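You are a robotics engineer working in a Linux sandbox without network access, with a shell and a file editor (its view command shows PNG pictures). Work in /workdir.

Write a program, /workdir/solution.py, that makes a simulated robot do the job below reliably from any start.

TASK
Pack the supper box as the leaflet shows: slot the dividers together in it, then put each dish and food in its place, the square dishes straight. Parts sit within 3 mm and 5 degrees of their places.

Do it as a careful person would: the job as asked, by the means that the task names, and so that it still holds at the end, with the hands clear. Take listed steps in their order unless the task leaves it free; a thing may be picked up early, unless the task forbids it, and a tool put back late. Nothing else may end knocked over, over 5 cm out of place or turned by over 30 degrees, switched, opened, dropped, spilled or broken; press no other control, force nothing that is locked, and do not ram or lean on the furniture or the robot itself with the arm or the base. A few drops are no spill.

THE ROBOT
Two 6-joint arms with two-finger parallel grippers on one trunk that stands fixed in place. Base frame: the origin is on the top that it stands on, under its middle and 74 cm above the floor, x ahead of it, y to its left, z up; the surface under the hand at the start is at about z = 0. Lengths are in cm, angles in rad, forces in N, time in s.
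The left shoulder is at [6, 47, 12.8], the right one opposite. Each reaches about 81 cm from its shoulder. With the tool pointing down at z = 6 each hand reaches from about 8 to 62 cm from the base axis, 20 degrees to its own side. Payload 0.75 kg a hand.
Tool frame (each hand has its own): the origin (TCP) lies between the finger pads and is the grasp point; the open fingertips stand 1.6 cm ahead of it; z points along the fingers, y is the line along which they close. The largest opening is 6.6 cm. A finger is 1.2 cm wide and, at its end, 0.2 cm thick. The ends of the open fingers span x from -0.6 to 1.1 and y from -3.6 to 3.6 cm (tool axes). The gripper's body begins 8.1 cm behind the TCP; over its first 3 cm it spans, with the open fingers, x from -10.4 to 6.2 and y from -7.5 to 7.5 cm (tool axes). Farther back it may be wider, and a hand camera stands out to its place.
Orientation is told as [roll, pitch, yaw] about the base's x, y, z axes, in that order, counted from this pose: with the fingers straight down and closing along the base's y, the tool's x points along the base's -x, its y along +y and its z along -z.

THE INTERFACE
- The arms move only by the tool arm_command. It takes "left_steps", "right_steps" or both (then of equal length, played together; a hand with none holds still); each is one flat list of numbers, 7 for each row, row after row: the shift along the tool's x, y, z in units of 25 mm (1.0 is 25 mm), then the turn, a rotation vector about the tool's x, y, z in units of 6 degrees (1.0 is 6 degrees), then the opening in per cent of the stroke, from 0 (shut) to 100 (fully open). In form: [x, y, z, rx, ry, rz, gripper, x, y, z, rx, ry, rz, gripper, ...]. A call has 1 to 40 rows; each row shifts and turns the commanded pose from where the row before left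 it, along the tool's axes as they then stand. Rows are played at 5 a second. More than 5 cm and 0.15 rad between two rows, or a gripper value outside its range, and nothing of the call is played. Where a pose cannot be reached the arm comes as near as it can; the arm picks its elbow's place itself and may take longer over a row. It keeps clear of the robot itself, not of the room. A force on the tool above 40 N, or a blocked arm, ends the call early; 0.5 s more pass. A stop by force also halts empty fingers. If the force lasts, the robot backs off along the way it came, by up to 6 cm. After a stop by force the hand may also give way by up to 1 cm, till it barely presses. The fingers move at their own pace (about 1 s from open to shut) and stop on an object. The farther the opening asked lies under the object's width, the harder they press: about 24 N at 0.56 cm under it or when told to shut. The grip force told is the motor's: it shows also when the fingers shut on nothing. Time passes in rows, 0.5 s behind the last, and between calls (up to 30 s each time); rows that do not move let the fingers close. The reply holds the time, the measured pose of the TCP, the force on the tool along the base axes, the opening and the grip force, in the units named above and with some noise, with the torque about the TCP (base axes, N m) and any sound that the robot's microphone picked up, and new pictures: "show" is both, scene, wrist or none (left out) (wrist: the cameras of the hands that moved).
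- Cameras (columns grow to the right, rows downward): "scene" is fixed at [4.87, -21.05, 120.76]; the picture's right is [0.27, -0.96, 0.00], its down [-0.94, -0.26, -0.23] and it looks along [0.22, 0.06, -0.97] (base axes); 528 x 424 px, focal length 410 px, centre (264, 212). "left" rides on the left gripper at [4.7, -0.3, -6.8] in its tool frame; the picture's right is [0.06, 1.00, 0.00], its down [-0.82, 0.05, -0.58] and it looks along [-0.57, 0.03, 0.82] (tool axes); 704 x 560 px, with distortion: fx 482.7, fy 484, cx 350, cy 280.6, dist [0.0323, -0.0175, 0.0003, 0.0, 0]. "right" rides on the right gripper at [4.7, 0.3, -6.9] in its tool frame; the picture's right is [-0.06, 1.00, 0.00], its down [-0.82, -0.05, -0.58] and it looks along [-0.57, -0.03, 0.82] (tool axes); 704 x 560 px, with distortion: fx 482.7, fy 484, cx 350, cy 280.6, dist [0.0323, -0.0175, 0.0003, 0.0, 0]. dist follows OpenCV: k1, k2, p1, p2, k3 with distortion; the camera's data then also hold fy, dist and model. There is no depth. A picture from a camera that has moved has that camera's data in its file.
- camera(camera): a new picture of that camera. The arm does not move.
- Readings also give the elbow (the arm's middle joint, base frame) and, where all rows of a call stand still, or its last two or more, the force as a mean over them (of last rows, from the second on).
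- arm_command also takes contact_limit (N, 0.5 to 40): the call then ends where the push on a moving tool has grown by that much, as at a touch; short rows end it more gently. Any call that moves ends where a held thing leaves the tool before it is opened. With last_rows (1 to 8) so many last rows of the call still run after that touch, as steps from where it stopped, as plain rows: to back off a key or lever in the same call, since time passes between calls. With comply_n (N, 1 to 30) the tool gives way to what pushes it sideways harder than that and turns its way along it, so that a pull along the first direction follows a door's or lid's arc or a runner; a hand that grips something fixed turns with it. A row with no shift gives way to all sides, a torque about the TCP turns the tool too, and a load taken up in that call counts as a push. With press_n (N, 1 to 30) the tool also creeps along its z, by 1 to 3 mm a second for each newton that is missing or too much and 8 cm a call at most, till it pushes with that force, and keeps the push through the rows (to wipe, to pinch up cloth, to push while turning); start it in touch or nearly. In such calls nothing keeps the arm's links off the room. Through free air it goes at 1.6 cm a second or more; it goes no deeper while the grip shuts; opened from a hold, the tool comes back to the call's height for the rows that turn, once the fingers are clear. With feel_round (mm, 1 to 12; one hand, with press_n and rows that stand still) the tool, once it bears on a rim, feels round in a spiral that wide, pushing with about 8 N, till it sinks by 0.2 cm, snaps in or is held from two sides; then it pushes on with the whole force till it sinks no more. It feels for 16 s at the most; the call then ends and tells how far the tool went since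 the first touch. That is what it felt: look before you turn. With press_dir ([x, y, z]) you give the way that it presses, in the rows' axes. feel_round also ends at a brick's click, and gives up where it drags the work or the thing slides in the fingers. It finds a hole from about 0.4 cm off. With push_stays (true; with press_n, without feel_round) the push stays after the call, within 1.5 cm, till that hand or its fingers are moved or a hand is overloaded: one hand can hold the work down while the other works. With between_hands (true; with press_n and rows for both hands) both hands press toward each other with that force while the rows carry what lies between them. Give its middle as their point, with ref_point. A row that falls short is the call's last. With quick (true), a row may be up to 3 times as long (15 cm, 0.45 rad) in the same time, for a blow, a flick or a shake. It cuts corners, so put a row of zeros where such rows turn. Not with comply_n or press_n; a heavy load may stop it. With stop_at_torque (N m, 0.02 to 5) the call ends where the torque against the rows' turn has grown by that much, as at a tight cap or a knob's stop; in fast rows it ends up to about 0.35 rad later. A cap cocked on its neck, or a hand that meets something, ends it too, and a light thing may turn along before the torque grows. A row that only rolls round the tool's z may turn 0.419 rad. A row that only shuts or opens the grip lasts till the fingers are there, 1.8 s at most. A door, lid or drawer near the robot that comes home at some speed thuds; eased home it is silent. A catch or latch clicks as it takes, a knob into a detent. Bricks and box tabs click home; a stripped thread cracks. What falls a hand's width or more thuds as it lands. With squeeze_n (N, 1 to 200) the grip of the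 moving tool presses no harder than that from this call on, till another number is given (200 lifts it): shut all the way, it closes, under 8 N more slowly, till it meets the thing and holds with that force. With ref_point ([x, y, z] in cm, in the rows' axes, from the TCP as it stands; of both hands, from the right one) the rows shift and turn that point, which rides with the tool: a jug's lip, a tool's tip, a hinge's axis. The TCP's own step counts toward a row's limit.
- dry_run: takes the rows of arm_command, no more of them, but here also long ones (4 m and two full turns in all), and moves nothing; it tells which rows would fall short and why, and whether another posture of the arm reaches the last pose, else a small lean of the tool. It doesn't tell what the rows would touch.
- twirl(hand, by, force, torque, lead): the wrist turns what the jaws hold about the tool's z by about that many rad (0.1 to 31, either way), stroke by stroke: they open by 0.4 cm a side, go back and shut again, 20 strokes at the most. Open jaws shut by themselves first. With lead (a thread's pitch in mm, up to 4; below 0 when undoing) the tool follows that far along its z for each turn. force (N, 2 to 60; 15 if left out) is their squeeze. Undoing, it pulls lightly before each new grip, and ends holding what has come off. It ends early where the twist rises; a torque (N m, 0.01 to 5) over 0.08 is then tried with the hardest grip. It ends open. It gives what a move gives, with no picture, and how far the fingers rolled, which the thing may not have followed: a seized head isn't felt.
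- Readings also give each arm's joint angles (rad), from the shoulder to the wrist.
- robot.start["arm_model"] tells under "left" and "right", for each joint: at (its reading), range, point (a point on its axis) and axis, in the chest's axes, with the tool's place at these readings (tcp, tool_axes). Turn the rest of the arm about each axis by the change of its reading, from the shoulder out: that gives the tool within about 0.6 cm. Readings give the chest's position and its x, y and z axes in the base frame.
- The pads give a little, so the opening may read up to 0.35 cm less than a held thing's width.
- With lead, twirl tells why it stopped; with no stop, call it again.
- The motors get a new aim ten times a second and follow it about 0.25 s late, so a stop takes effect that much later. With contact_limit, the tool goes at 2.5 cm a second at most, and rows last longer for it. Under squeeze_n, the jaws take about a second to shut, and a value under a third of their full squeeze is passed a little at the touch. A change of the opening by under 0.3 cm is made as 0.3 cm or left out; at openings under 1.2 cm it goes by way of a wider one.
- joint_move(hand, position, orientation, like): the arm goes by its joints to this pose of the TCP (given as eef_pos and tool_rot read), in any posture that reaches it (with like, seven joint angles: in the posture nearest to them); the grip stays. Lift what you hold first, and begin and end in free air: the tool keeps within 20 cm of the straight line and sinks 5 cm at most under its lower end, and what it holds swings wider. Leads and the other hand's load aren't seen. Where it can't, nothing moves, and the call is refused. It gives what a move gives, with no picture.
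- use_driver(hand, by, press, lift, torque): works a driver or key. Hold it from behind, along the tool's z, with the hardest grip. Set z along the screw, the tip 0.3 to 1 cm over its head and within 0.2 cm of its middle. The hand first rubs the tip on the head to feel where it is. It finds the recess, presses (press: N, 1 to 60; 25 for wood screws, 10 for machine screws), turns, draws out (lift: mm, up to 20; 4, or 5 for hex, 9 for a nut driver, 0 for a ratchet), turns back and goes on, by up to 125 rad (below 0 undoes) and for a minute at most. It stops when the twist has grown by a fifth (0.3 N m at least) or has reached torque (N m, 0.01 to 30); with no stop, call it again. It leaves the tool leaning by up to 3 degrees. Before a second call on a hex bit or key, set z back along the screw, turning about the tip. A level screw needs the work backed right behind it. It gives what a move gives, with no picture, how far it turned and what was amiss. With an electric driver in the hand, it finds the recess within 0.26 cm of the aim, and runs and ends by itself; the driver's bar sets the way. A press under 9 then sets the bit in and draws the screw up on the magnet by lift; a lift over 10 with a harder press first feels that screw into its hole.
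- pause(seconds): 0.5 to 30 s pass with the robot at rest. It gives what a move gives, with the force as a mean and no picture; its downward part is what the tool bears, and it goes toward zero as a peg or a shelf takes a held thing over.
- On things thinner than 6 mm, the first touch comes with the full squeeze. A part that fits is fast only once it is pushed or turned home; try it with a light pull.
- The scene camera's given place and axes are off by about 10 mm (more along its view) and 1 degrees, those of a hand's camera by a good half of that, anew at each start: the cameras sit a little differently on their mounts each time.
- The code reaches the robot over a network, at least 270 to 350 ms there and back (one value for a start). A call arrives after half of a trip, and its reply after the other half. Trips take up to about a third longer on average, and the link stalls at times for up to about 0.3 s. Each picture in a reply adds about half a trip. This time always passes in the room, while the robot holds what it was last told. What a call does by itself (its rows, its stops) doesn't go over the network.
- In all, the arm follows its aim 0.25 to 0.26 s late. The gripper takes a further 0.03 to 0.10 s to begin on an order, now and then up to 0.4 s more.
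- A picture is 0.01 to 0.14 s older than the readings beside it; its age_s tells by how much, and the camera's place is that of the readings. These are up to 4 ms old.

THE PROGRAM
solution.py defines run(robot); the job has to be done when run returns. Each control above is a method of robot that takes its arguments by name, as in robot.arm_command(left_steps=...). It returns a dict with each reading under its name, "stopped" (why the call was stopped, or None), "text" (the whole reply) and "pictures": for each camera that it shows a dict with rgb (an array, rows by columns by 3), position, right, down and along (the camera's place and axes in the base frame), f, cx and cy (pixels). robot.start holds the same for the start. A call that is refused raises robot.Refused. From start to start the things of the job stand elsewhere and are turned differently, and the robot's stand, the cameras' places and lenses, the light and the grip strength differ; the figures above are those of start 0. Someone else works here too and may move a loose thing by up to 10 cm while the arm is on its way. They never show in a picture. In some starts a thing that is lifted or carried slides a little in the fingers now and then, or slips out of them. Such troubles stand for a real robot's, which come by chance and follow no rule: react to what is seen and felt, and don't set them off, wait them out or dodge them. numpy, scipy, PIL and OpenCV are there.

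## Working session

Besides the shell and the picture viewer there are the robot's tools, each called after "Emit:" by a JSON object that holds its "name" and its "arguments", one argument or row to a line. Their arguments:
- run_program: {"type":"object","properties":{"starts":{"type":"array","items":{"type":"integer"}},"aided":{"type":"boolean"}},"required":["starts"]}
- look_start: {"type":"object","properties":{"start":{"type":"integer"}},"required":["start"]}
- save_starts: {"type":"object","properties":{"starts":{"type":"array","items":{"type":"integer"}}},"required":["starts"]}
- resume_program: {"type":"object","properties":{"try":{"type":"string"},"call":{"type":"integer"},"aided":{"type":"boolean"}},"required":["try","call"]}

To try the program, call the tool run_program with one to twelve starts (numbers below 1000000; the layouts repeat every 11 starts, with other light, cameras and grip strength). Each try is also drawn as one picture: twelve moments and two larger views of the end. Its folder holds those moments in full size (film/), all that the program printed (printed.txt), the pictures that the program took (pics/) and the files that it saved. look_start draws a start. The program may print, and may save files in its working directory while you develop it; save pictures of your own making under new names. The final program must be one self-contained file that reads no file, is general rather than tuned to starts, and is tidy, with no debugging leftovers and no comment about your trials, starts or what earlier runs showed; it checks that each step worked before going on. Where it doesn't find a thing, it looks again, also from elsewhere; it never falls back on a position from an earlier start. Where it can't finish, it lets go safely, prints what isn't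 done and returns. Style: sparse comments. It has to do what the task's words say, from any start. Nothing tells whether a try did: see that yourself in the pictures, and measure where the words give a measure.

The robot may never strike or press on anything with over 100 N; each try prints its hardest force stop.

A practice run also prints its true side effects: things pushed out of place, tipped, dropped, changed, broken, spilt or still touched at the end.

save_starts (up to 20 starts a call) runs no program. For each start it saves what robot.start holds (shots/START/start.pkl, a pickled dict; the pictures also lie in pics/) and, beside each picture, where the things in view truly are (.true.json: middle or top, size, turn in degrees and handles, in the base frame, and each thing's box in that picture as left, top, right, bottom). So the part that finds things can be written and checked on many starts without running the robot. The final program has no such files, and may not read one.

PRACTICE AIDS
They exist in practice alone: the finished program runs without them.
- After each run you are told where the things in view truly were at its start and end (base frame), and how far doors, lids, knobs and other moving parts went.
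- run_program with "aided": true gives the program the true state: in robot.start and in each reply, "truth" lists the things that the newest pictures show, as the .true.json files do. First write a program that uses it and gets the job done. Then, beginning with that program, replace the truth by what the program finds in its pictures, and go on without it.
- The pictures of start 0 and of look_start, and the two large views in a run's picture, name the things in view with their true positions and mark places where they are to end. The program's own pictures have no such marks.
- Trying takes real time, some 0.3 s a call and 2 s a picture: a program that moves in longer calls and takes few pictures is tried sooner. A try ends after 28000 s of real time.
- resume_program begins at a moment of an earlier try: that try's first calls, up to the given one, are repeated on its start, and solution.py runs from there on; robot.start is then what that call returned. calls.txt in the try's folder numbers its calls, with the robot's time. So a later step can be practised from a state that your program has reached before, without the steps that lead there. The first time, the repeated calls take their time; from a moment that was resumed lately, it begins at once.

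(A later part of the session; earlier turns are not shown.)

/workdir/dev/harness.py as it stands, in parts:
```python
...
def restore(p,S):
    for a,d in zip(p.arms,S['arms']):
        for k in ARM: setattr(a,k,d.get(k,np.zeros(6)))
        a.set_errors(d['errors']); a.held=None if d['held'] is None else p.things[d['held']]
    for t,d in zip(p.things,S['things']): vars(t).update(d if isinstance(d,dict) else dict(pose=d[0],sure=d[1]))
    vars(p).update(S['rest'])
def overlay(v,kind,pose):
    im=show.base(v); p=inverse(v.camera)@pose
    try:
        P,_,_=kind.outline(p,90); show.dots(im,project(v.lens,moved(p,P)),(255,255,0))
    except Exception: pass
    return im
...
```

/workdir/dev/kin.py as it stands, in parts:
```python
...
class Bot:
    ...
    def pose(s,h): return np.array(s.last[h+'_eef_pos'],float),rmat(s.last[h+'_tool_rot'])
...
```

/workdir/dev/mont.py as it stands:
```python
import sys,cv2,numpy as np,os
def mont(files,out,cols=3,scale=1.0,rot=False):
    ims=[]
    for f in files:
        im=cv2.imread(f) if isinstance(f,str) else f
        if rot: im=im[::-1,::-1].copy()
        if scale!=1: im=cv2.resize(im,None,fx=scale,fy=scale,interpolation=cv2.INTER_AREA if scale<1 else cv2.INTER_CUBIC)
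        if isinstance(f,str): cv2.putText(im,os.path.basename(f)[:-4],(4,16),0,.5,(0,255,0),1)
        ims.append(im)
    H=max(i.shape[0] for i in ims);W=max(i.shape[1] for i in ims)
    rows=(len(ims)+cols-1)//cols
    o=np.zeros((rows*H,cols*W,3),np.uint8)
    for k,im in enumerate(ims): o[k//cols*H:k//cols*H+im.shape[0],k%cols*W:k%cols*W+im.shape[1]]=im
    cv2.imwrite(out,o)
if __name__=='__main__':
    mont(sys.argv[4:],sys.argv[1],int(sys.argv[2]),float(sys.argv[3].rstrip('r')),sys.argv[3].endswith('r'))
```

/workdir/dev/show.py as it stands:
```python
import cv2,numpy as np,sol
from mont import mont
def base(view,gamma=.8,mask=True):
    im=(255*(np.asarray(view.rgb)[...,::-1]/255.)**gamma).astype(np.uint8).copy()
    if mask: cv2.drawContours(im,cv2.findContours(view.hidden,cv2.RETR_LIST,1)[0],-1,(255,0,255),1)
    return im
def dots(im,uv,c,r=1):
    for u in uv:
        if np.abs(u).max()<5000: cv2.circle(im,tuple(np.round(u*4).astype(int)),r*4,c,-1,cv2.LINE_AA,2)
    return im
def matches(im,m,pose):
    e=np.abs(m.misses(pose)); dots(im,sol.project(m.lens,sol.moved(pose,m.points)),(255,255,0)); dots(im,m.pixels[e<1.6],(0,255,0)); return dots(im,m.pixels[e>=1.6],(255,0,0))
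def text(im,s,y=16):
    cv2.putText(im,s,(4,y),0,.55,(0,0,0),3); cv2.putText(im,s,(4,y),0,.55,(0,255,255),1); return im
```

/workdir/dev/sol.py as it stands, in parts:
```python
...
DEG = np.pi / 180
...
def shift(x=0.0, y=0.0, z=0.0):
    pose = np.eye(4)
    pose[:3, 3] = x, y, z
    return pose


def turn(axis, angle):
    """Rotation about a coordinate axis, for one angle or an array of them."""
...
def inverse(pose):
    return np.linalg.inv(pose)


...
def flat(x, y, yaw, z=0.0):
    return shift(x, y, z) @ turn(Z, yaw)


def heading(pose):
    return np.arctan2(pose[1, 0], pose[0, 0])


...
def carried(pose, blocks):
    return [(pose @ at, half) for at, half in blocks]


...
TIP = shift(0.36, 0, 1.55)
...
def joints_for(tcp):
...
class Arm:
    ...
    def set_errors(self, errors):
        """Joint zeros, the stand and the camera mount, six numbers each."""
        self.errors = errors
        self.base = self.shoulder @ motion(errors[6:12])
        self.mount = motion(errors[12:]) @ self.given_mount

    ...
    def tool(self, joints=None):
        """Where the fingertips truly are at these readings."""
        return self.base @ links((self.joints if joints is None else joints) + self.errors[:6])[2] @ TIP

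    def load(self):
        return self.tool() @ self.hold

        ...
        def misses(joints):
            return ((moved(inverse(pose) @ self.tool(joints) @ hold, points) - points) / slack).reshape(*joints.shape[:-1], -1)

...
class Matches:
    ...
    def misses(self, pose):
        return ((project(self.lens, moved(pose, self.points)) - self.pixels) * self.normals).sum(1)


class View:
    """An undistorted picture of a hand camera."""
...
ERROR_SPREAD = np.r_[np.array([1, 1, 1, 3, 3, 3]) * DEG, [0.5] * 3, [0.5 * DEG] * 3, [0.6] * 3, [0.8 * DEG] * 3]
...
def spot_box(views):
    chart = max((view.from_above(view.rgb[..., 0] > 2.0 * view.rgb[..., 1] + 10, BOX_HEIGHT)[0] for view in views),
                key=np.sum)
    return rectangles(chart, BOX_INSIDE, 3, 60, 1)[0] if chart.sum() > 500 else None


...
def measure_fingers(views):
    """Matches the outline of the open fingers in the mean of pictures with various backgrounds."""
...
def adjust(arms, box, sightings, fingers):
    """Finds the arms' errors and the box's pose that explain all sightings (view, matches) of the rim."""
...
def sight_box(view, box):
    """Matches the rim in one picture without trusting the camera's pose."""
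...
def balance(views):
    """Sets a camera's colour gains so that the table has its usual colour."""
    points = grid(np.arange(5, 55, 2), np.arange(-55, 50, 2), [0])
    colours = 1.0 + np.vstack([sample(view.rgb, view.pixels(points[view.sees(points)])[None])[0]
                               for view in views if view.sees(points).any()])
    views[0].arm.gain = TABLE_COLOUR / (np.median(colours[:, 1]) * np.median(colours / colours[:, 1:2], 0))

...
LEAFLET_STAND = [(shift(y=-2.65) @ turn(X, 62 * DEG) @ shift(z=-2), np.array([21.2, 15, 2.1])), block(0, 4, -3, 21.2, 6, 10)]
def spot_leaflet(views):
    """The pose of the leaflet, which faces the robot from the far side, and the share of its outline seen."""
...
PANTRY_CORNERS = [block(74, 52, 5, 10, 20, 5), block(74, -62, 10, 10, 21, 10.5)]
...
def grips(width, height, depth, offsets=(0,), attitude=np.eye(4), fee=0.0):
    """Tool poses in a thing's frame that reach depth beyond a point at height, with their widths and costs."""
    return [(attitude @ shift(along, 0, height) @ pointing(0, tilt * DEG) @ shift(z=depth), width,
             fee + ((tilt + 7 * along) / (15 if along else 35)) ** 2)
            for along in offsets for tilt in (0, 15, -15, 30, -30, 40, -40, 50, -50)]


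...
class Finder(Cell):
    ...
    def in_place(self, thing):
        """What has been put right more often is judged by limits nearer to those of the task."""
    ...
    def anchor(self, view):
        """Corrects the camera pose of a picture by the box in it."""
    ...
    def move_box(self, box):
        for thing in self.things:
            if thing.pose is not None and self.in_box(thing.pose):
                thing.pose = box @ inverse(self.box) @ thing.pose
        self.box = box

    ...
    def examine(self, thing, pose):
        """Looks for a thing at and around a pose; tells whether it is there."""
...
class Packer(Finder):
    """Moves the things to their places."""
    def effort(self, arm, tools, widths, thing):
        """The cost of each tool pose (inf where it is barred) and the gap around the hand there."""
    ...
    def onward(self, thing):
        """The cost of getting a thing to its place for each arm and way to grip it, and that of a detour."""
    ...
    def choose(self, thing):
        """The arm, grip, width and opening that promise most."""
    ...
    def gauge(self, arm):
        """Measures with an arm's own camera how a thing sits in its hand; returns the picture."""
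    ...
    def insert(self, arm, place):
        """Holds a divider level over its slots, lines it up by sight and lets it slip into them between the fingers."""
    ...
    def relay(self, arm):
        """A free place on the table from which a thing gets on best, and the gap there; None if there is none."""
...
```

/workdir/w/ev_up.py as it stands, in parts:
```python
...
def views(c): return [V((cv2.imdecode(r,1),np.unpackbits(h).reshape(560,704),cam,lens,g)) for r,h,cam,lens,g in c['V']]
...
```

```bash
cd /workdir; grep -c relay runs/0[56]*/log.txt | awk -F: '$2>3'; cat > w/r133.py <<'E'
import sys,pickle; sys.path.insert(0,'/workdir/dev')
import sol; from sol import *
import harness
np.set_printoptions(precision=2,suppress=True,linewidth=220)
r=type('R',(),{})(); r.start=pickle.load(open('/workdir/runs/060_start122/start.pkl','rb'))
import glob
cks=sorted(int(f.split('/')[-1][:-4]) for f in glob.glob('/workdir/runs/060_start122/ck/*.pkl'))
S=pickle.load(open('/workdir/runs/060_start122/ck/%d.pkl'%[c for c in cks if c<=675][-1],'rb'))
sol.note=lambda *a: print('  ',*[x for x in a if not isinstance(x,(View,Packer))]) if a[0] in('choose','deliver','relay') else None
for trial in range(6):
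    p=Packer(r); harness.restore(p,S); p.random=np.random.default_rng(trial)
    pot=p.things[10]
    p.move_box(flat(41.9,1.4,91*DEG*0+heading(p.box)))
    if trial: 
        for a in p.arms: a.set_errors(p.random.normal(size=18)*ERROR_SPREAD)
    pot.pose=flat(14.2,4.2,1,2.46)
    print('trial',trial,p.box[:2,3],heading(p.box)/DEG)
    on,det=p.onward(pot); print(det,[v[:9] for v in on.values()])
    for k in range(4):
        arm,grip,width,op=p.choose(pot)
        arm.held,arm.hold,arm.width=pot,inverse(grip),width; pot.pose=None
        places=p.box@pot.place@pot.spins
        costs,gaps=p.effort(arm,places@inverse(arm.hold),arm.width,pot)
        print('   direct',costs.min())
        if costs.min()<det+1: break
        pot.pose=p.relay(arm)[0]; arm.held=None; print('   relay to',pot.pose[:2,3])
E
python3 w/r133.py
```

```text
runs/055_start92/log.txt:4
runs/057_start102/log.txt:7
runs/057_start104/log.txt:22
runs/057_start105/log.txt:4
runs/057_start99/log.txt:4
trial 0 [41.9  1.4] 91.2171758377403
3.4612889079450713 [array([3.46, 1.  , 1.14, 0.96, 0.98, 1.65, 4.77, 3.63, 5.5 ]), array([3.46, 3.64, 3.64, 1.34, 1.29, 1.76, 4.77, 3.13, 5.5 ])]
   choose soy pot [np.float64(1.0327986241184162), np.float64(1.3834211892511799)] left 29.99999999999998 [-0.11  0.11 -0.41] 3.75
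   direct 0.24606423951968887
trial 1 [41.9  1.4] 91.2171758377403
3.492540104367776 [array([3.49, 1.23, 1.43, 0.99, 1.01, 1.67, 4.8 , 3.65, 5.53]), array([3.49, 3.68, 3.68, 1.69, 2.2 , 2.01, 4.8 , 3.25, 5.53])]
   choose soy pot [np.float64(1.0743252477542602), np.float64(1.9155500207329361)] left 29.99999999999998 [-0.11  0.11 -0.41] 3.75
   direct 0.27398951326281296
trial 2 [41.9  1.4] 91.2171758377403
3.505004195551607 [array([3.51, 1.21, 1.47, 1.01, 1.03, 1.7 , 4.81, 3.71, 5.55]), array([3.51, 3.69, 3.69, 1.38, 1.35, 1.82, 4.81, 3.19, 5.55])]
   choose soy pot [np.float64(1.0522474373421284), np.float64(1.4699150392403713)] left 29.99999999999999 [-0.11  0.11 -0.41] 3.75
   direct 0.27031031800058647
trial 3 [41.9  1.4] 91.2171758377403
3.5637053727006895 [array([3.56, 1.66, 1.77, 1.07, 1.06, 1.69, 4.87, 3.65, 5.6 ]), array([3.56, 3.75, 3.75, 1.31, 1.25, 1.77, 4.87, 3.15, 5.6 ])]
   choose soy pot [np.float64(1.1660185991646572), np.float64(1.3854939759916354)] left 29.99999999999998 [-0.15  0.   -0.41] 3.75
   direct 0.32901149514966926
trial 4 [41.9  1.4] 91.2171758377403
3.520294766436011 [array([3.52, 1.54, 1.66, 1.02, 1.02, 1.65, 4.83, 3.62, 5.56]), array([3.52, 3.7 , 3.7 , 1.36, 1.31, 1.78, 4.83, 3.16, 5.56])]
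   choose soy pot [np.float64(1.0694705225691232), np.float64(1.4338086978819837)] left 29.99999999999998 [-0.14  0.04 -0.41] 3.75
   direct 0.28963927579098386
trial 5 [41.9  1.4] 91.2171758377403
3.404423818327936 [array([3.4 , 0.9 , 1.1 , 0.97, 0.99, 1.68, 4.71, 3.63, 5.45]), array([3.4 , 3.59, 3.59, 1.28, 1.22, 1.74, 4.71, 3.12, 5.45])]
   choose soy pot [np.float64(0.9834370088505082), np.float64(1.3374172179987633)] left 15.000000000000018 [ 0.02 -0.08 -0.44] 3.75
   direct 0.7207503489401792
```

```bash
cd /workdir; ls runs/061_start133/pics | tail -8; cat dev/mont.py; python3 - <<'E'
import sys,glob,cv2,numpy as np
F=sorted(glob.glob('/workdir/runs/061_start133/pics/*.png')+glob.glob('/workdir/runs/061_start133/pics/*.jpg'),key=lambda f:int(f.split('/')[-1].split('_')[0]))
print(len(F)); F=F[-72:]
ims=[]
for f in F:
    im=cv2.resize(cv2.imread(f),(176,140)); cv2.putText(im,f.split('/')[-1][:-4],(2,12),0,0.4,(0,255,255),1); ims.append(im)
cv2.imwrite('/workdir/w/a.jpg',np.vstack([np.hstack(ims[k:k+9]) for k in range(0,72,9)]))
E
grep -E "choose|deliver|relay|PRINT" runs/057_start104/log.txt | cut -c1-130 | sed -n '8,40p'
```

```text
985_left.json
985_left.png
987_left.json
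987_left.png
991_left.json
991_left.png
993_left.json
993_left.png
import sys,cv2,numpy as np,os
def mont(files,out,cols=3,scale=1.0,rot=False):
    ims=[]
    for f in files:
        im=cv2.imread(f) if isinstance(f,str) else f
        if rot: im=im[::-1,::-1].copy()
        if scale!=1: im=cv2.resize(im,None,fx=scale,fy=scale,interpolation=cv2.INTER_AREA if scale<1 else cv2.INTER_CUBIC)
        if isinstance(f,str): cv2.putText(im,os.path.basename(f)[:-4],(4,16),0,.5,(0,255,0),1)
        ims.append(im)
    H=max(i.shape[0] for i in ims);W=max(i.shape[1] for i in ims)
    rows=(len(ims)+cols-1)//cols
    o=np.zeros((rows*H,cols*W,3),np.uint8)
    for k,im in enumerate(ims): o[k//cols*H:k//cols*H+im.shape[0],k%cols*W:k%cols*W+im.shape[1]]=im
    cv2.imwrite(out,o)
if __name__=='__main__':
    mont(sys.argv[4:],sys.argv[1],int(sys.argv[2]),float(sys.argv[3].rstrip('r')),sys.argv[3].endswith('r'))
209
443 t969 r720 deliver green dish left 4.18 0.03
460 t1013 r747 choose white dish 5.46 inf left 30.01 [-0. -0.3 0.38] 5.60
473 t1043 r762 deliver white dish left inf -1.00
473 t1043 r762 relay 150 2.03
489 t1087 r790 choose white dish 4.77 2.07 right 0.54 [0. 0. 0.3] 5.60
499 t1110 r802 deliver white dish right 2.18 0.09
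514 t1142 r824 choose blue bowl 2.70 0.47 right 0.41 [0. 0. 0.45] 5.30
524 t1163 r834 deliver blue bowl right 0.28 0.56
527 t1168 r837 PRINT Packing the blue bowl: dropped.
534 t1191 r848 choose blue bowl 2.65 0.22 right 0.50 [ 0. -0. 0.45] 5.30
546 t1223 r862 deliver blue bowl right 0.15 0.64
561 t1260 r885 choose omelette inf 0.81 right 14.75 [-0.06 0. 0.06] 2.80
571 t1284 r897 deliver omelette right 0.40 0.52
574 t1291 r902 PRINT Packing the omelette: dropped.
584 t1314 r915 choose omelette inf 10.86 right 38.92 [-0. -0.19 0.14] 3.80
598 t1350 r937 deliver omelette right 6.35 -0.10
598 t1350 r937 relay 125 0.23
605 t1368 r950 PRINT Packing the omelette: the right arm was stopped (stopped in row 4 (right hand): the force on the tool passed 
607 t1372 r952 deliver omelette right 7.92 -0.16
607 t1372 r952 relay 98 inf
607 t1372 r953 PRINT Packing the omelette: the omelette cannot be handed over.
608 t1374 r954 deliver omelette right 7.92 -0.16
608 t1374 r954 relay 103 inf
608 t1374 r954 PRINT Packing the omelette: the omelette cannot be handed over.
609 t1375 r955 deliver omelette right 7.92 -0.16
609 t1375 r955 relay 102 inf
609 t1375 r955 PRINT Packing the omelette: the omelette cannot be handed over.
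610 t1377 r957 deliver omelette right 7.92 -0.16
610 t1377 r957 relay 120 inf
610 t1377 r957 PRINT Packing the omelette: the omelette cannot be handed over.
611 t1378 r958 deliver omelette right 7.92 -0.16
611 t1378 r958 relay 121 inf
611 t1378 r958 PRINT Packing the omelette: the omelette cannot be handed over.
```

View /workdir/w/a.jpg

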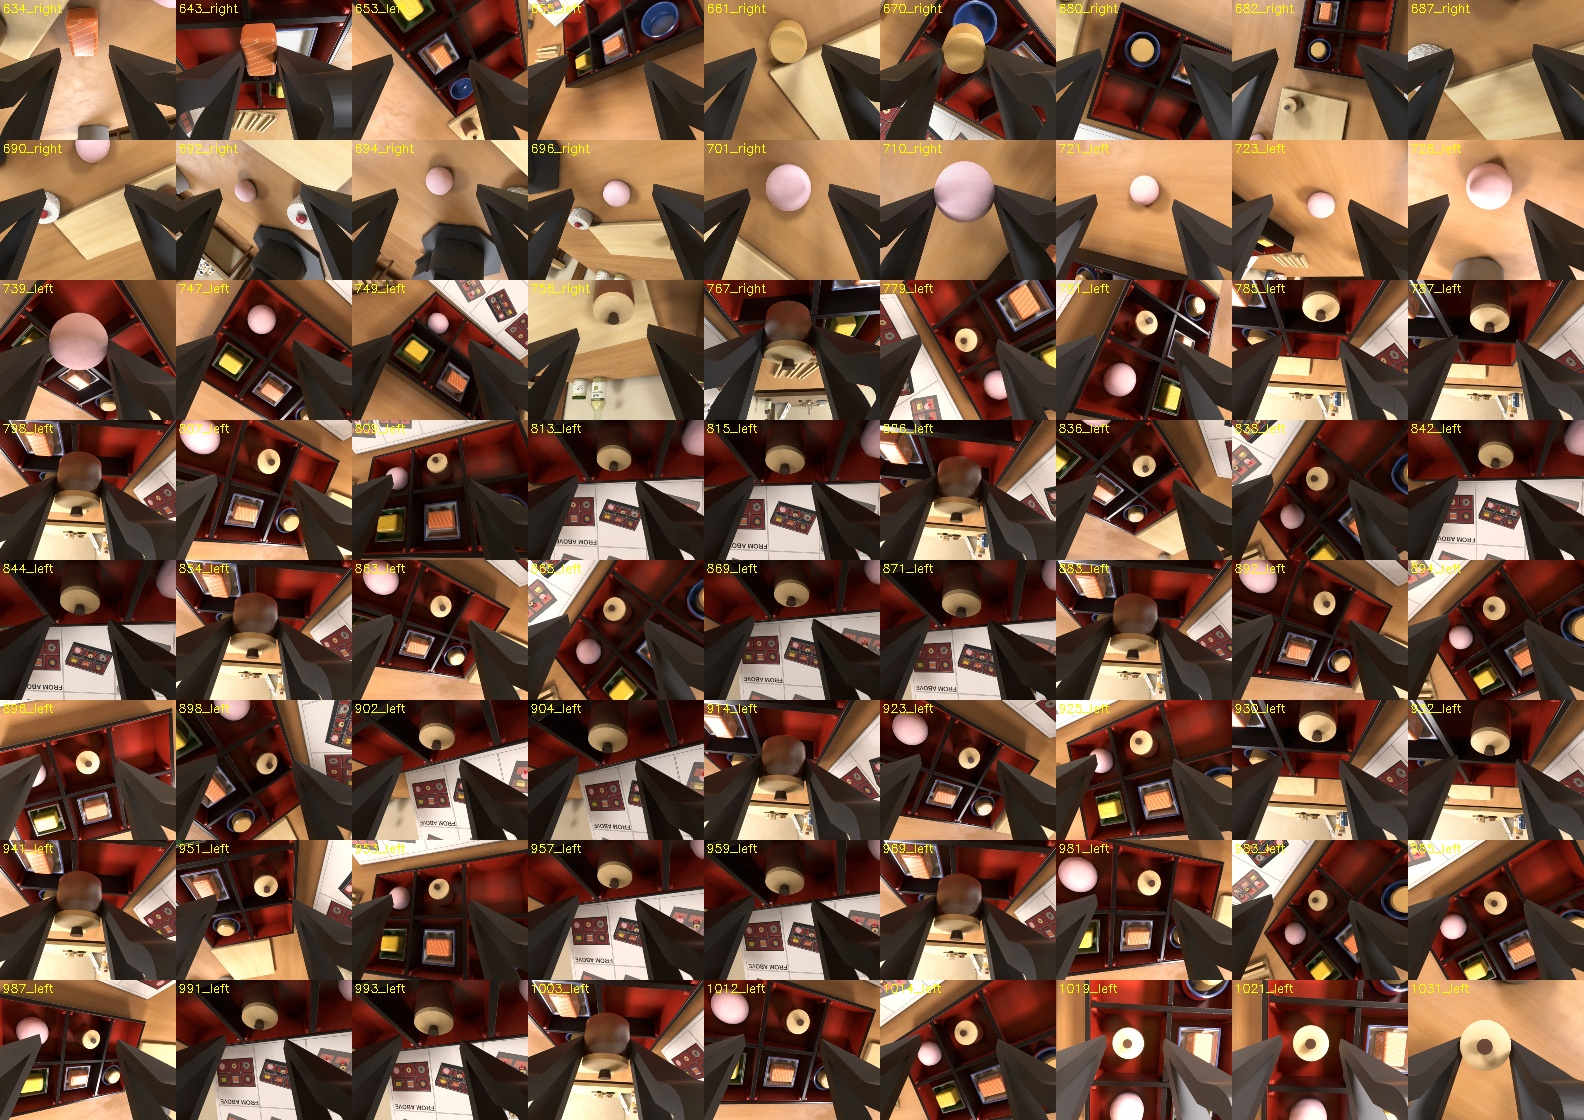

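```bash
cd /workdir; cat runs/061_start133/pics/985_left.json; echo; ls runs/061_start133/pics/*.png | xargs -n1 basename | sort -n | head -34 | tr '\n' ' '; cat src/30_view.py; sed -n '60,$p' src/40_box.py
```

```text
{"position": [46.23, -0.93, 21.88], "right": [-0.4993, -0.8474, -0.1801], "down": [-0.866, 0.4819, 0.1336], "along": [-0.0264, 0.2226, -0.9746], "f": 482.7, "cx": 350.0, "cy": 280.6, "fy": 484.0, "dist": [0.0323, -0.0175, 0.0003, 0.0, 0], "model": "radial", "age_s": 0.02}
000_left.png 000_right.png 000_scene.png 004_left.png 006_left.png 009_left.png 014_right.png 016_right.png 020_right.png 023_right.png 025_right.png 029_right.png 031_right.png 034_right.png 037_right.png 040_right.png 042_right.png 045_right.png 047_right.png 051_left.png 054_left.png 056_left.png 059_left.png 061_left.png 064_left.png 066_left.png 069_left.png 071_left.png 074_left.png 077_left.png 079_left.png 082_left.png 084_left.png 087_left.png 
# ---------------------------------------------------------------- pictures

BRIGHTER, LESS_RED, REDDER = np.full(3, 1 / 3), np.array([-1.0, 1, 0]), np.array([0.7, 0, 0])
MAP_CELL = 0.5
MAP = np.dstack(np.meshgrid(np.arange(-3, 73, MAP_CELL), np.arange(-74, 54, MAP_CELL), [0]))


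@functools.lru_cache(60)
def tint(view, colour):
    """How well each pixel fits a range of hue, saturation, value and chroma, from 0 to 1."""
    smooth = cv2.GaussianBlur(view.rgb * np.float32(view.arm.gain), (0, 0), 1.2)
    hue, saturation, value = cv2.split(cv2.cvtColor(smooth, cv2.COLOR_RGB2HSV))
    fit, channels = 1, ((hue + 60) % 360 - 60, saturation, value, saturation * value)
    for channel, (low, high), soft in zip(channels, colour, (3, 0.08, 0.2, 0.12)):
        fit = fit * np.clip(0.5 + np.minimum(channel - low, high - channel) / soft, 0, 1)
    return fit


def project(lens, points):
    return points[..., :2] / np.maximum(points[..., 2:], 0.3) * lens.diagonal()[:2] + lens[:2, 2]


def sample(image, pixels):
    if not pixels.size:
        return np.zeros(pixels.shape[:2] + image.shape[2:])
    pixels = pixels.astype(np.float32)
    return cv2.remap(image, pixels[..., 0], pixels[..., 1], cv2.INTER_LINEAR, borderMode=cv2.BORDER_REPLICATE)


def fill(mask, pixels, value=1):
    cv2.fillConvexPoly(mask, cv2.convexHull(np.clip(np.round(pixels), -9999, 9999).astype(np.int32)), value)


def draw_fingers(mask, lens, tool, opening):
    """Marks the fingers of a gripper whose tool frame is given in the camera's frame."""
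    for side, depths in itertools.product((1, -1), ((0, 5.2), (5.2, 7.2))):
        fill(mask, project(lens, moved(tool, finger_points(opening, [side], depths))))


def finger_mask(arm, opening, margin):
    mask = np.zeros(arm.size[::-1], np.uint8)
    draw_fingers(mask, arm.lens, inverse(arm.mount), opening)
    mask[[0, -1]] = mask[:, [0, -1]] = 1
    return cv2.dilate(mask, np.ones((2 * margin + 1,) * 2, np.uint8))


def marked(mask, pixels):
    column, row = np.moveaxis(np.clip(pixels, 0, np.array(mask.shape[::-1]) - 1).astype(int), -1, 0)
    return mask[row, column] > 0


def view_weight(rays):
    """Higher for rays to a camera that is near and overhead."""
    return 40 * np.maximum(rays[..., 2], 0) / (rays ** 2).sum(-1) * np.minimum(40 / length(rays), 1)


def peak(values):
    """Where each row is highest, between its samples, and how high."""
    rows, best = np.arange(len(values)), values[:, 1:-1].argmax(1) + 1
    before, top, after = (values[rows, best + k] for k in (-1, 0, 1))
    return best + np.clip((before - after) / np.minimum(2 * (before - 2 * top + after), -1e-9), -0.5, 0.5), top


def strokes(segments, spacing):
    """Points and directions along segments (start, end, colour weights of the edge)."""
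    points, tangents, weights = [], [], []
    for start, end, weight in segments:
        run = np.subtract(end, start)
        count = int(length(run) / spacing) + 1
        points.append(start + (np.arange(count)[:, None] + 0.5) / count * run)
        tangents.append(np.tile(unit(run), (count, 1)))
        weights.append(np.tile(weight, (count, 1)))
    return np.vstack(points), np.vstack(tangents), np.vstack(weights)


@dataclass
class Matches:
    """Points of a model and the edges found for them in a picture."""
    lens: np.ndarray
    points: np.ndarray
    pixels: np.ndarray
    normals: np.ndarray
    sought: int

    def misses(self, pose):
        return ((project(self.lens, moved(pose, self.points)) - self.pixels) * self.normals).sum(1)


class View:
    """An undistorted picture of a hand camera."""

    def __init__(self, arm, rgb):
        self.arm, self.joints, self.opening, self.lens = arm, arm.joints, arm.opening, arm.lens
        self.rgb = cv2.remap(rgb, *arm.undistortion, cv2.INTER_CUBIC, borderMode=cv2.BORDER_REPLICATE)
        self.correction, self.mate = np.eye(4), None
        self.hide()

    @property
    def camera(self):
        return self.correction @ self.arm.tool(self.joints) @ self.arm.mount

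    def hide(self, other=None):
        """Masks the camera's own fingers and, if the other arm is given, both arms; mate is that arm's joints."""
        self.hidden = finger_mask(self.arm, self.opening, 6)
        if other:
            back, mask = inverse(self.camera), np.zeros_like(self.hidden)
            draw_fingers(mask, self.lens, back @ other.tool(self.mate), other.opening)
            centres, radii = (np.concatenate([theirs, own[-12:]])
                              for theirs, own in zip(other.balls(self.mate), self.arm.balls(self.joints)))
            for centre, radius in zip(moved(back, centres), radii):
                if radius and centre[2] > radius:
                    fill(mask, project(self.lens, centre + corners([1.7 * radius] * 3)))
            self.hidden |= cv2.dilate(mask, np.ones((9, 9), np.uint8))

    def cover(self, blocks):
        for pose, half in blocks:
            mask = np.zeros_like(self.hidden)
            fill(mask, self.pixels(moved(pose, corners(2 * half))))
            self.hidden |= cv2.dilate(mask, np.ones((5, 5), np.uint8))

    def pixels(self, points):
        return project(self.lens, moved(inverse(self.camera), points))

    def sees(self, points):
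        return ~marked(self.hidden, self.pixels(points)) & (moved(inverse(self.camera), points)[..., 2] > 3)

    def weight(self, points):
        return view_weight(self.camera[:3, 3] - points)

    def from_above(self, image, height):
        """The image laid on a level plane, and where that plane is seen."""
        points = MAP + [0, 0, height]
        seen = self.sees(points)
        return sample(np.float32(image), self.pixels(points)) * seen, seen

    def match(self, pose, points, tangents, reach, strength, masked=True):
        """Seeks edges across the outline of a model whose pose is given in the camera's frame.

        strength rates the places on lines that run outward across it; an edge rates over 1."""
        pixels = project(self.lens, moved(pose, points))
        along = unit(project(self.lens, moved(pose, points + 0.01 * tangents)) - pixels)
        normals = along[:, ::-1] * [1, -1]
        lines = pixels[:, None] + np.arange(-reach - 1.5, reach + 1.6, 0.5)[:, None] * normals[:, None]
        colours = np.mean([sample(self.rgb, lines + k * along[:, None]) for k in (-1.5, -0.5, 0.5, 1.5)], 0)
        rating = strength(lines, colours)
        sought = (moved(pose, points)[:, 2] > 2) & (pixels > 5).all(1) & (pixels < np.subtract(self.arm.size, 6)).all(1)
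        if masked:
            rating[marked(self.hidden, lines[:, 2:-2])] = 0
            sought &= ~marked(self.hidden, pixels)
        place, top = peak(rating)
        good = sought & (top > 1)
        found = pixels + (place[:, None] / 2 - reach - 0.5) * normals
        return Matches(self.lens, points[good], found[good], normals[good], sought.sum())

    def match_segments(self, pose, segments, spacing, reach, blocks=(), masked=True):
        """Matches straight edges (start, end, the colour weights that rise across it)."""
        outline = strokes(segments, spacing)
        points, tangents, weights = (part[~blocked(blocks, inverse(pose)[None, :3, 3], outline[0])] for part in outline)

        def strength(_, colours):
            signal = ((102 * (colours / 255) ** 2.2 if reach <= 6 else colours / 8) * weights[:, None]).sum(2)
            return signal[:, 4:] - signal[:, :-4]

        return self.match(pose, points, tangents, reach, strength, masked)


def refine(pose, spread, reaches, eyes, seek, play=0.0, frame=np.eye(4)):
    """Fits a pose to edges. eyes are (view, camera pose), spread the prior's widths along the axes of frame.

    Each camera may be off by play. Returns the pose, the share of the sought points that lie
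    on an edge, and the matches."""
    spread = np.maximum(np.r_[spread, np.tile([play, play, 2 * play], len(eyes) * (play > 0))], 1e-5)
    backs, values = [inverse(camera) for _, camera in eyes], np.zeros(len(spread))
    centre = shift(*(pose - frame)[:3, 3]) @ frame
    attitude = inverse(centre) @ pose

    def seen(v):
        trial = centre @ motion(v[:6]) @ attitude
        return [shift(*v[6 + 3 * k:9 + 3 * k]) @ back @ trial for k, back in enumerate(backs)]

    def misses(v):
        return np.concatenate([m.misses(at) for m, at in zip(matches, seen(v))])

    for reach in reaches:
        matches = [seek(view, at, reach) for (view, _), at in zip(eyes, seen(values))]
        values = robust_fit(misses, values, spread, max(reach / 4, 0.8), 4)
    share = (np.abs(misses(values)) < 1.4).sum() / max(sum(m.sought for m in matches), 20)
    return centre @ motion(values[:6]) @ attitude, share, matches


def rectangles(chart, size, rim, steps, count):
    """The level poses at which a rectangle is most filled, and its surround least, in a chart."""
    radius = int((length(np.array(size)) / 2 + rim) / MAP_CELL)
    points = np.dstack(np.meshgrid(*[np.arange(-radius, radius + 1) * MAP_CELL] * 2))
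    scores = []
    for yaw in np.arange(steps) * np.pi / steps:
        beyond = (np.abs(points @ turn(Z, yaw)[:2, :2]) - np.array(size) / 2).max(2)
        inside, around = beyond < 0, (beyond > rim / 3) & (beyond < rim)
        kernel = np.float32(inside / inside.sum() - around / around.sum())
        scores.append(cv2.filter2D(np.float32(chart), -1, kernel, borderType=cv2.BORDER_CONSTANT))
    best, poses = np.max(scores, 0), []
    for _ in range(count):
        row, column = np.unravel_index(best.argmax(), best.shape)
        poses.append(flat(*MAP[row, column, :2], np.argmax([score[row, column] for score in scores]) * np.pi / steps))
        best[(np.abs(moved(inverse(poses[-1]), MAP)[..., :2]) < np.array(size) / 2 + rim).all(2)] = -9
    return poses
        raise Trouble(f'the {arm.name} camera does not show its fingers')
    arm.set_errors(np.r_[arm.errors[:12], offset(pose, np.eye(4))])
    return matches[0]


def adjust(arms, box, sightings, fingers):
    """Finds the arms' errors and the box's pose that explain all sightings (view, matches) of the rim."""
    spread = np.r_[np.tile(ERROR_SPREAD, len(arms)), 20, 20, 1]

    def misses(values):
        for arm, errors in zip(arms, values[:-3].reshape(-1, 18)):
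            arm.set_errors(errors)
        pose = box @ flat(*values[-3:])
        return np.concatenate([matches.misses(inverse(view.camera) @ pose) for view, matches in sightings]
                              + [fingers[arm].misses(inverse(arm.mount)) for arm in arms])

    values = np.concatenate([arm.errors for arm in arms] + [np.zeros(3)])
    for tolerance in (30, 6, 1.5):
        values = robust_fit(misses, values, spread, tolerance, 3)
    misses(values)
    return box @ flat(*values[-3:])


def sight_box(view, box):
    """Matches the rim in one picture without trusting the camera's pose."""
    spread, eyes = [4, 4, 4, 0.1, 0.1, 0.1], [(view, view.camera)]
    for fresh in (False, True):
        start = spot_box([view]) if fresh else box
        if start is not None:
            start = start @ turn(Z, np.pi * (start[:2, 0] @ box[:2, 0] < 0))
            _, share, matches = refine(start, spread, (45, 25, 12, 6, 3, 3), eyes, match_box)
            if share > 0.8 and len(matches[0].points) > 90:
                return view, matches[0]
    return None


def balance(views):
    """Sets a camera's colour gains so that the table has its usual colour."""
    points = grid(np.arange(5, 55, 2), np.arange(-55, 50, 2), [0])
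    colours = 1.0 + np.vstack([sample(view.rgb, view.pixels(points[view.sees(points)])[None])[0]
                               for view in views if view.sees(points).any()])
    views[0].arm.gain = TABLE_COLOUR / (np.median(colours[:, 1]) * np.median(colours / colours[:, 1:2], 0))
```

Emit:
{"name": "save_starts", "arguments": {
  "starts": [133,134]
}}

```text
shots/133: start.pkl, pics/000_scene.true.json, pics/000_right.true.json, pics/000_left.true.json
shots/134: start.pkl, pics/000_scene.true.json, pics/000_right.true.json, pics/000_left.true.json
```

```bash
cd /workdir; cat > dev/offline.py <<'E'
"""rebuild views and calibration from the pictures of an unlogged run"""
import sys,pickle,glob,json,os; sys.path.insert(0,'/workdir/dev')
import sol; from sol import *
import harness,show
from mont import mont
np.set_printoptions(precision=2,suppress=True,linewidth=220)
class Run:
    def __init__(s,name):
        s.name=name; st=name.split('start')[1]
        r=type('R',(),{})(); r.start=pickle.load(open('/workdir/shots/%s/start.pkl'%st,'rb')); s.p=Packer(r)
        s.files={int(os.path.basename(f).split('_')[0]):f for f in glob.glob('/workdir/runs/%s/pics/*.png'%name) if not os.path.basename(f).startswith('000')}
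    def view(s,n,opening=6.6):
        f=s.files[n]; arm=s.p.arms['right' in os.path.basename(f)]; j=json.load(open(f[:-3]+'json'))
        cam=shift(*j['position']); cam[:3,:3]=Rotation.from_matrix(np.c_[j['right'],j['down'],j['along']]).as_matrix()
        arm.tcp=cam@inverse(arm.given_mount)@inverse(TIP); arm.joints=joints_for(inverse(arm.shoulder)@arm.tcp); arm.opening=opening
        v=View(arm,cv2.imread(f)[...,::-1].copy()); v.n=n; return v
    def calibrate(s):
        p=s.p; N=sorted(s.files); views=[s.view(n) for n in N[:6]]; sightings=[]
        fingers={a:measure_fingers([v for v in views if v.arm is a]) for a in p.arms}; p.box=spot_box(views)
        for arm,ns in zip(p.arms[::-1],(N[6:16],N[16:26])):
            own=[]
            for n in ns:
                v=s.view(n); assert v.arm is arm; views.append(v); own+=filter(None,[sight_box(v,p.box)]); p.box=adjust([arm],p.box,own,fingers) if own else p.box
            sightings+=own; fingers[arm]=measure_fingers([v for v in views if v.arm is arm]); balance([v for v in views if v.arm is arm])
        p.box=adjust(p.arms,p.box,sightings,fingers)
        p.box=min(p.box,p.box@turn(Z,np.pi),key=p.awkwardness)
        leaflet,share=spot_leaflet(views); p.furniture=carried(leaflet,LEAFLET_STAND)+PANTRY_CORNERS
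        print('box',p.box[:2,3],heading(p.box)/DEG,'misfit',max(np.median(np.abs(m.misses(inverse(v.camera)@p.box))) for v,m in sightings),'leaflet',leaflet[:2,3],share)
        for a in p.arms: print(a.name,a.errors[:6]/DEG,a.errors[6:9],a.errors[9:12]/DEG,a.errors[12:15],a.errors[15:]/DEG)
E
cat > w/r133b.py <<'E'
from offline import *
R=Run('061_start133'); R.calibrate(); p=R.p
for t in p.things[:10]: t.pose=p.box@t.place; t.sure=True; t.done=True
pot=p.things[10]; pot.pose=p.box@pot.place
L=[]
def nt(tag,*a):
    if tag=='anchor': print('   anchor',a[0].n,'%.2f'%a[1],a[2],a[3])
    if tag=='examine': print('  examine %.2f'%a[2]); L.extend(show.text(harness.overlay(v,a[0],a[3]),str(v.n)) for v in a[1])
    if tag=='miss': print('  miss',*a)
sol.note=nt
for pair in [(779,781),(807,809),(836,838),(863,865),(892,894),(896,898),(923,925),(951,953),(981,983),(985,987),(1012,1014)]:
    p.inspect=lambda *a: [R.view(n) for n in pair]
    p.examine(pot,p.box@pot.place); p.in_place(pot); print(pair,pot.sure,p.box[:2,3])
mont(L[:6],'w/a.jpg',3,0.8)
E
PYTHONPATH=dev python3 w/r133b.py
```

```text
Traceback (most recent call last):
  File "/workdir/w/r133b.py", line 1, in <module>
    from offline import *
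  File "/workdir/dev/offline.py", line 3, in <module>
    import sol; from sol import *
    ^^^^^^^^^^
  File "/workdir/dev/sol.py", line 11, in <module>
    import cv2
ModuleNotFoundError: No module named 'cv2'
```

```bash
cd /workdir; sed -i '1i import sys; sys.path.insert(0,"/workdir/dev")' w/r133b.py; python3 w/r133b.py
```

```text
box [42.5   1.41] 90.99665589972747 misfit 0.33731213630397683 leaflet [67.75  5.58] 0.8059701492537313
left [ 0.05 -0.34  0.13 -0.27 -1.34 -1.87] [0.05 0.1  0.24] [0.13 0.39 0.01] [ 1.25  0.59 -0.6 ] [ 0.42 -0.43 -0.39]
right [ 0.26 -0.19 -0.57  0.22 -1.97  1.17] [-0.05 -0.1  -0.01] [-0.09  0.52  0.06] [ 0.16  0.26 -0.66] [0.25 0.34 0.1 ]
   anchor 779 0.77 [-0.    0.01 -0.11] [ 0.15 -0.32 -0.01]
   anchor 781 0.63 [0.09 0.05 0.01] [ 0.51 -0.08 -0.16]
  examine 0.95
  miss soy pot [0.22 0.   0.07] [ 0.04 -0.04 -0.1 ] 0
(779, 781) True [42.47  1.45]
   anchor 807 0.76 [0.14 0.05 0.02] [ 0.37  0.15 -0.13]
   anchor 809 0.73 [0.05 0.1  0.14] [ 0.39  0.14 -0.1 ]
  examine 0.89
  miss soy pot [-0.29  0.08  0.02] [-0.28 -0.22  4.88] 0
(807, 809) True [42.39  1.54]
   anchor 836 0.66 [0.08 0.03 0.03] [0.29 0.01 0.22]
   anchor 838 0.57 [-0.06 -0.06  0.03] [ 0.3  -0.11  0.12]
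  examine 0.89
  miss soy pot [-0.33  0.11  0.02] [-0.03 -0.1   1.97] 0
(836, 838) True [42.41  1.55]
   anchor 863 0.71 [ 0.03 -0.03  0.  ] [ 0.35  0.23 -0.09]
   anchor 865 0.59 [-0.05 -0.05  0.  ] [ 0.15 -0.14 -0.07]
  examine 0.87
  miss soy pot [-0.33  0.08  0.04] [ 0.09 -0.25  0.04] 0
(863, 865) True [42.44  1.54]
   anchor 892 0.72 [0.03 0.03 0.03] [ 0.36  0.15 -0.08]
   anchor 894 0.59 [-0.07 -0.02  0.08] [ 0.42 -0.13  0.21]
  examine 0.90
  miss soy pot [-0.46  0.09  0.04] [ 0.01 -0.14 -6.61] 0
(892, 894) False [42.44  1.53]
   anchor 896 0.79 [-0.07 -0.04  0.09] [ 0.21 -0.51  0.02]
   anchor 898 0.65 [ 0.04  0.1  -0.02] [ 0.38  0.36 -0.35]
  examine 0.86
  miss soy pot [-0.41 -0.05  0.05] [-0.2  -0.01 -4.91] 0
(896, 898) False [42.41  1.51]
   anchor 923 0.68 [ 0.06 -0.02  0.02] [0.31 0.24 0.12]
   anchor 925 0.79 [-0.04 -0.03  0.09] [ 0.24 -0.07  0.18]
  examine 0.88
  miss soy pot [-0.28  0.13  0.05] [-0.08 -0.32 -2.04] 0
(923, 925) True [42.43  1.52]
   anchor 951 0.77 [-0.04  0.02 -0.1 ] [ 0.26  0.41 -0.18]
   anchor 953 0.69 [-0.01  0.04  0.1 ] [ 0.39  0.06 -0.08]
  examine 0.92
  miss soy pot [-0.31 -0.15  0.05] [-0.16 -0.31  5.53] 0
(951, 953) True [42.4   1.49]
   anchor 981 0.78 [ 0.07 -0.06  0.05] [ 0.43  0.12 -0.01]
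   anchor 983 0.66 [-0.07 -0.01  0.07] [ 0.29 -0.14  0.19]
  examine 0.89
  miss soy pot [-0.44 -0.08  0.04] [-0.01 -0.24  3.84] 0
(981, 983) False [42.43  1.49]
   anchor 985 0.61 [ 0.02 -0.03  0.08] [ 0.3   0.35 -0.09]
   anchor 987 0.72 [0.09 0.   0.04] [ 0.3   0.13 -0.02]
  examine 0.90
  miss soy pot [-0.5   0.02  0.02] [-0.   -0.    5.65] 0
(985, 987) False [42.44  1.55]
   anchor 1012 0.76 [ 0.03 -0.    0.04] [ 0.39  0.14 -0.01]
   anchor 1014 0.66 [-0.07 -0.04  0.03] [ 0.42 -0.04  0.12]
  examine 0.90
  miss soy pot [-0.36  0.03  0.04] [-0.01 -0.18 -2.27] 0
(1012, 1014) True [42.47  1.53]
```

```bash
cd /workdir; cat > w/r133c.py <<'E'
import sys; sys.path.insert(0,"/workdir/dev")
from offline import *
R=Run('061_start133'); R.calibrate(); p=R.p; p.box=flat(42.44,1.52,heading(p.box))
for t in p.things[:10]: t.pose=p.box@t.place; t.sure=True; t.done=True
pot=p.things[10]; L=[]
def nt(tag,*a):
    if tag=='anchor': print('   anchor',a[0].n,'%.2f'%a[1],a[2],a[3])
    if tag=='gauge': print('  gauge %.2f'%a[2],a[4],a[5]); L.append(show.text(harness.overlay(a[1],a[0],a[3]),str(a[1].n)))
sol.note=nt
for a,b,c in [(None,756,767),(785,787,798),(813,815,826),(842,844,854),(869,871,883),(902,904,914),(930,932,941),(957,959,969),(991,993,1003)]:
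    v=R.view(b,5.5); arm=v.arm; arm.held=None
    tilt=np.arcsin(arm.tool()[2,0])
    G=pot.grips[:9,0]; g=G[np.argmin(np.abs(G[:,2,0]-arm.tool()[2,0]))]
    print(b,'tool',arm.tool()[:3,3],'xaxis',arm.tool()[:3,0],'tilt',tilt/DEG)
    if a:
        pot.pose=p.box@pot.place; va=R.view(a,5.5); p.anchor(va)
    pot.pose=None
    arm.held,arm.hold,arm.width=pot,inverse(g),3.75
    p.snap=lambda arm: R.view(c,3.62)
    R.view(c,3.62); print('   put tool',arm.tool()[:3,3],'xaxis',arm.tool()[:3,0],arm.tool()[:3,1])
    w=p.gauge(arm); p.anchor(w); arm.held=None
mont(L[:6],'w/a.jpg',3,0.8)
E
python3 w/r133c.py | tail -n +4
```

```text
756 tool [ 34.14 -21.43   7.15] xaxis [-0.8   0.34 -0.5 ] tilt -30.050342156074382
   put tool [45.    4.02  7.55] xaxis [-0.02 -0.89 -0.45] [-1.    0.02  0.  ]
  gauge 0.65 [-0.26  0.01 -0.17] [ 0.74  7.21 -0.44]
   anchor 767 0.73 [ 0.06 -0.03 -0.05] [ 0.43 -0.15  0.33]
787 tool [46.9   1.61  6.55] xaxis [-0.02  0.86 -0.5 ] tilt -30.15191986960777
   anchor 785 0.84 [ 0.    0.09 -0.15] [ 0.25  0.43 -0.29]
   put tool [43.2   4.65  9.78] xaxis [-0.02  0.86 -0.5 ] [ 1.    0.02 -0.01]
  gauge 0.63 [-0.13 -0.02 -0.06] [ 1.18  7.12 -0.39]
   anchor 798 0.85 [ 0.05  0.13 -0.04] [ 0.28 -0.16 -0.11]
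815 tool [47.04  1.12  6.43] xaxis [-0.85  0.15 -0.5 ] tilt -30.041875992183574
   anchor 813 0.87 [-0.1   0.02 -0.15] [-0.34 -0.05 -0.09]
   put tool [46.19  4.95  8.01] xaxis [-0.06  0.87 -0.49] [ 1.    0.05 -0.03]
  gauge 0.66 [-0.37 -0.   -0.26] [-0.26 -0.23  0.42]
   anchor 826 0.85 [ 0.09  0.18 -0.  ] [-0.12 -0.24 -0.18]
844 tool [47.11  1.19  6.3 ] xaxis [-0.85  0.15 -0.5 ] tilt -29.981178086272553
   anchor 842 0.93 [-0.1   0.03 -0.18] [-0.37 -0.08 -0.03]
   put tool [43.06  4.59  9.48] xaxis [-0.03  0.87 -0.5 ] [ 1.    0.03 -0.01]
  gauge 0.63 [-0.16 -0.   -0.19] [0.33 8.6  0.11]
   anchor 854 0.84 [ 0.05  0.13 -0.03] [ 0.25 -0.13 -0.19]
871 tool [46.87  1.1   6.18] xaxis [-0.83  0.27 -0.49] tilt -29.57754888547002
   anchor 869 0.94 [-0.08  0.03 -0.16] [-0.31  0.15 -0.34]
   put tool [43.71  4.77  9.39] xaxis [-0.03  0.86 -0.5 ] [ 1.    0.03 -0.  ]
  gauge 0.66 [-0.19 -0.02 -0.3 ] [ 0.48  7.45 -0.14]
   anchor 883 0.79 [-0.07  0.11 -0.06] [ 0.79 -0.1   0.11]
904 tool [47.2   0.99  6.58] xaxis [-0.71  0.49 -0.5 ] tilt -30.16715310251302
   anchor 902 0.85 [-0.03  0.1  -0.1 ] [-0.12  0.14 -0.32]
   put tool [46.29  4.69  9.04] xaxis [-0.03  0.87 -0.5 ] [ 1.    0.02 -0.02]
  gauge 0.56 [-0.33  0.01 -0.33] [-0.15  7.21 -0.24]
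   anchor 914 0.75 [0.12 0.2  0.04] [-0.34 -0.33  0.03]
932 tool [46.72  1.3   6.37] xaxis [ 0.01  0.87 -0.5 ] tilt -29.683804736164063
   anchor 930 0.77 [ 0.01  0.13 -0.11] [ 0.29  0.27 -0.1 ]
   put tool [43.24  4.37  9.89] xaxis [-0.03  0.86 -0.51] [ 1.    0.03 -0.01]
  gauge 0.71 [-0.07 -0.02 -0.09] [ 0.67  7.44 -0.33]
   anchor 941 0.92 [-0.    0.12 -0.04] [ 0.56 -0.05 -0.12]
959 tool [47.07  1.13  6.41] xaxis [-0.8   0.33 -0.5 ] tilt -29.961891157158945
   anchor 957 0.91 [-0.09  0.07 -0.14] [-0.31  0.18 -0.34]
   put tool [43.36  4.34  9.06] xaxis [-0.02  0.86 -0.5 ] [ 1.    0.02 -0.01]
  gauge 0.64 [-0.2   0.   -0.36] [-0.    8.41  0.08]
   anchor 969 0.79 [-0.05  0.09 -0.03] [ 0.8  -0.16  0.15]
993 tool [47.04  0.9   6.3 ] xaxis [-0.81  0.31 -0.5 ] tilt -29.930690154443113
   anchor 991 0.91 [-0.09  0.05 -0.16] [-0.38  0.11 -0.24]
   put tool [43.52  4.49  9.46] xaxis [-0.02  0.86 -0.5 ] [ 1.    0.02 -0.  ]
  gauge 0.62 [-0.13 -0.01 -0.33] [ 0.31  8.14 -0.06]
   anchor 1003 0.86 [-0.    0.09 -0.04] [ 0.4  -0.04 -0.23]
```

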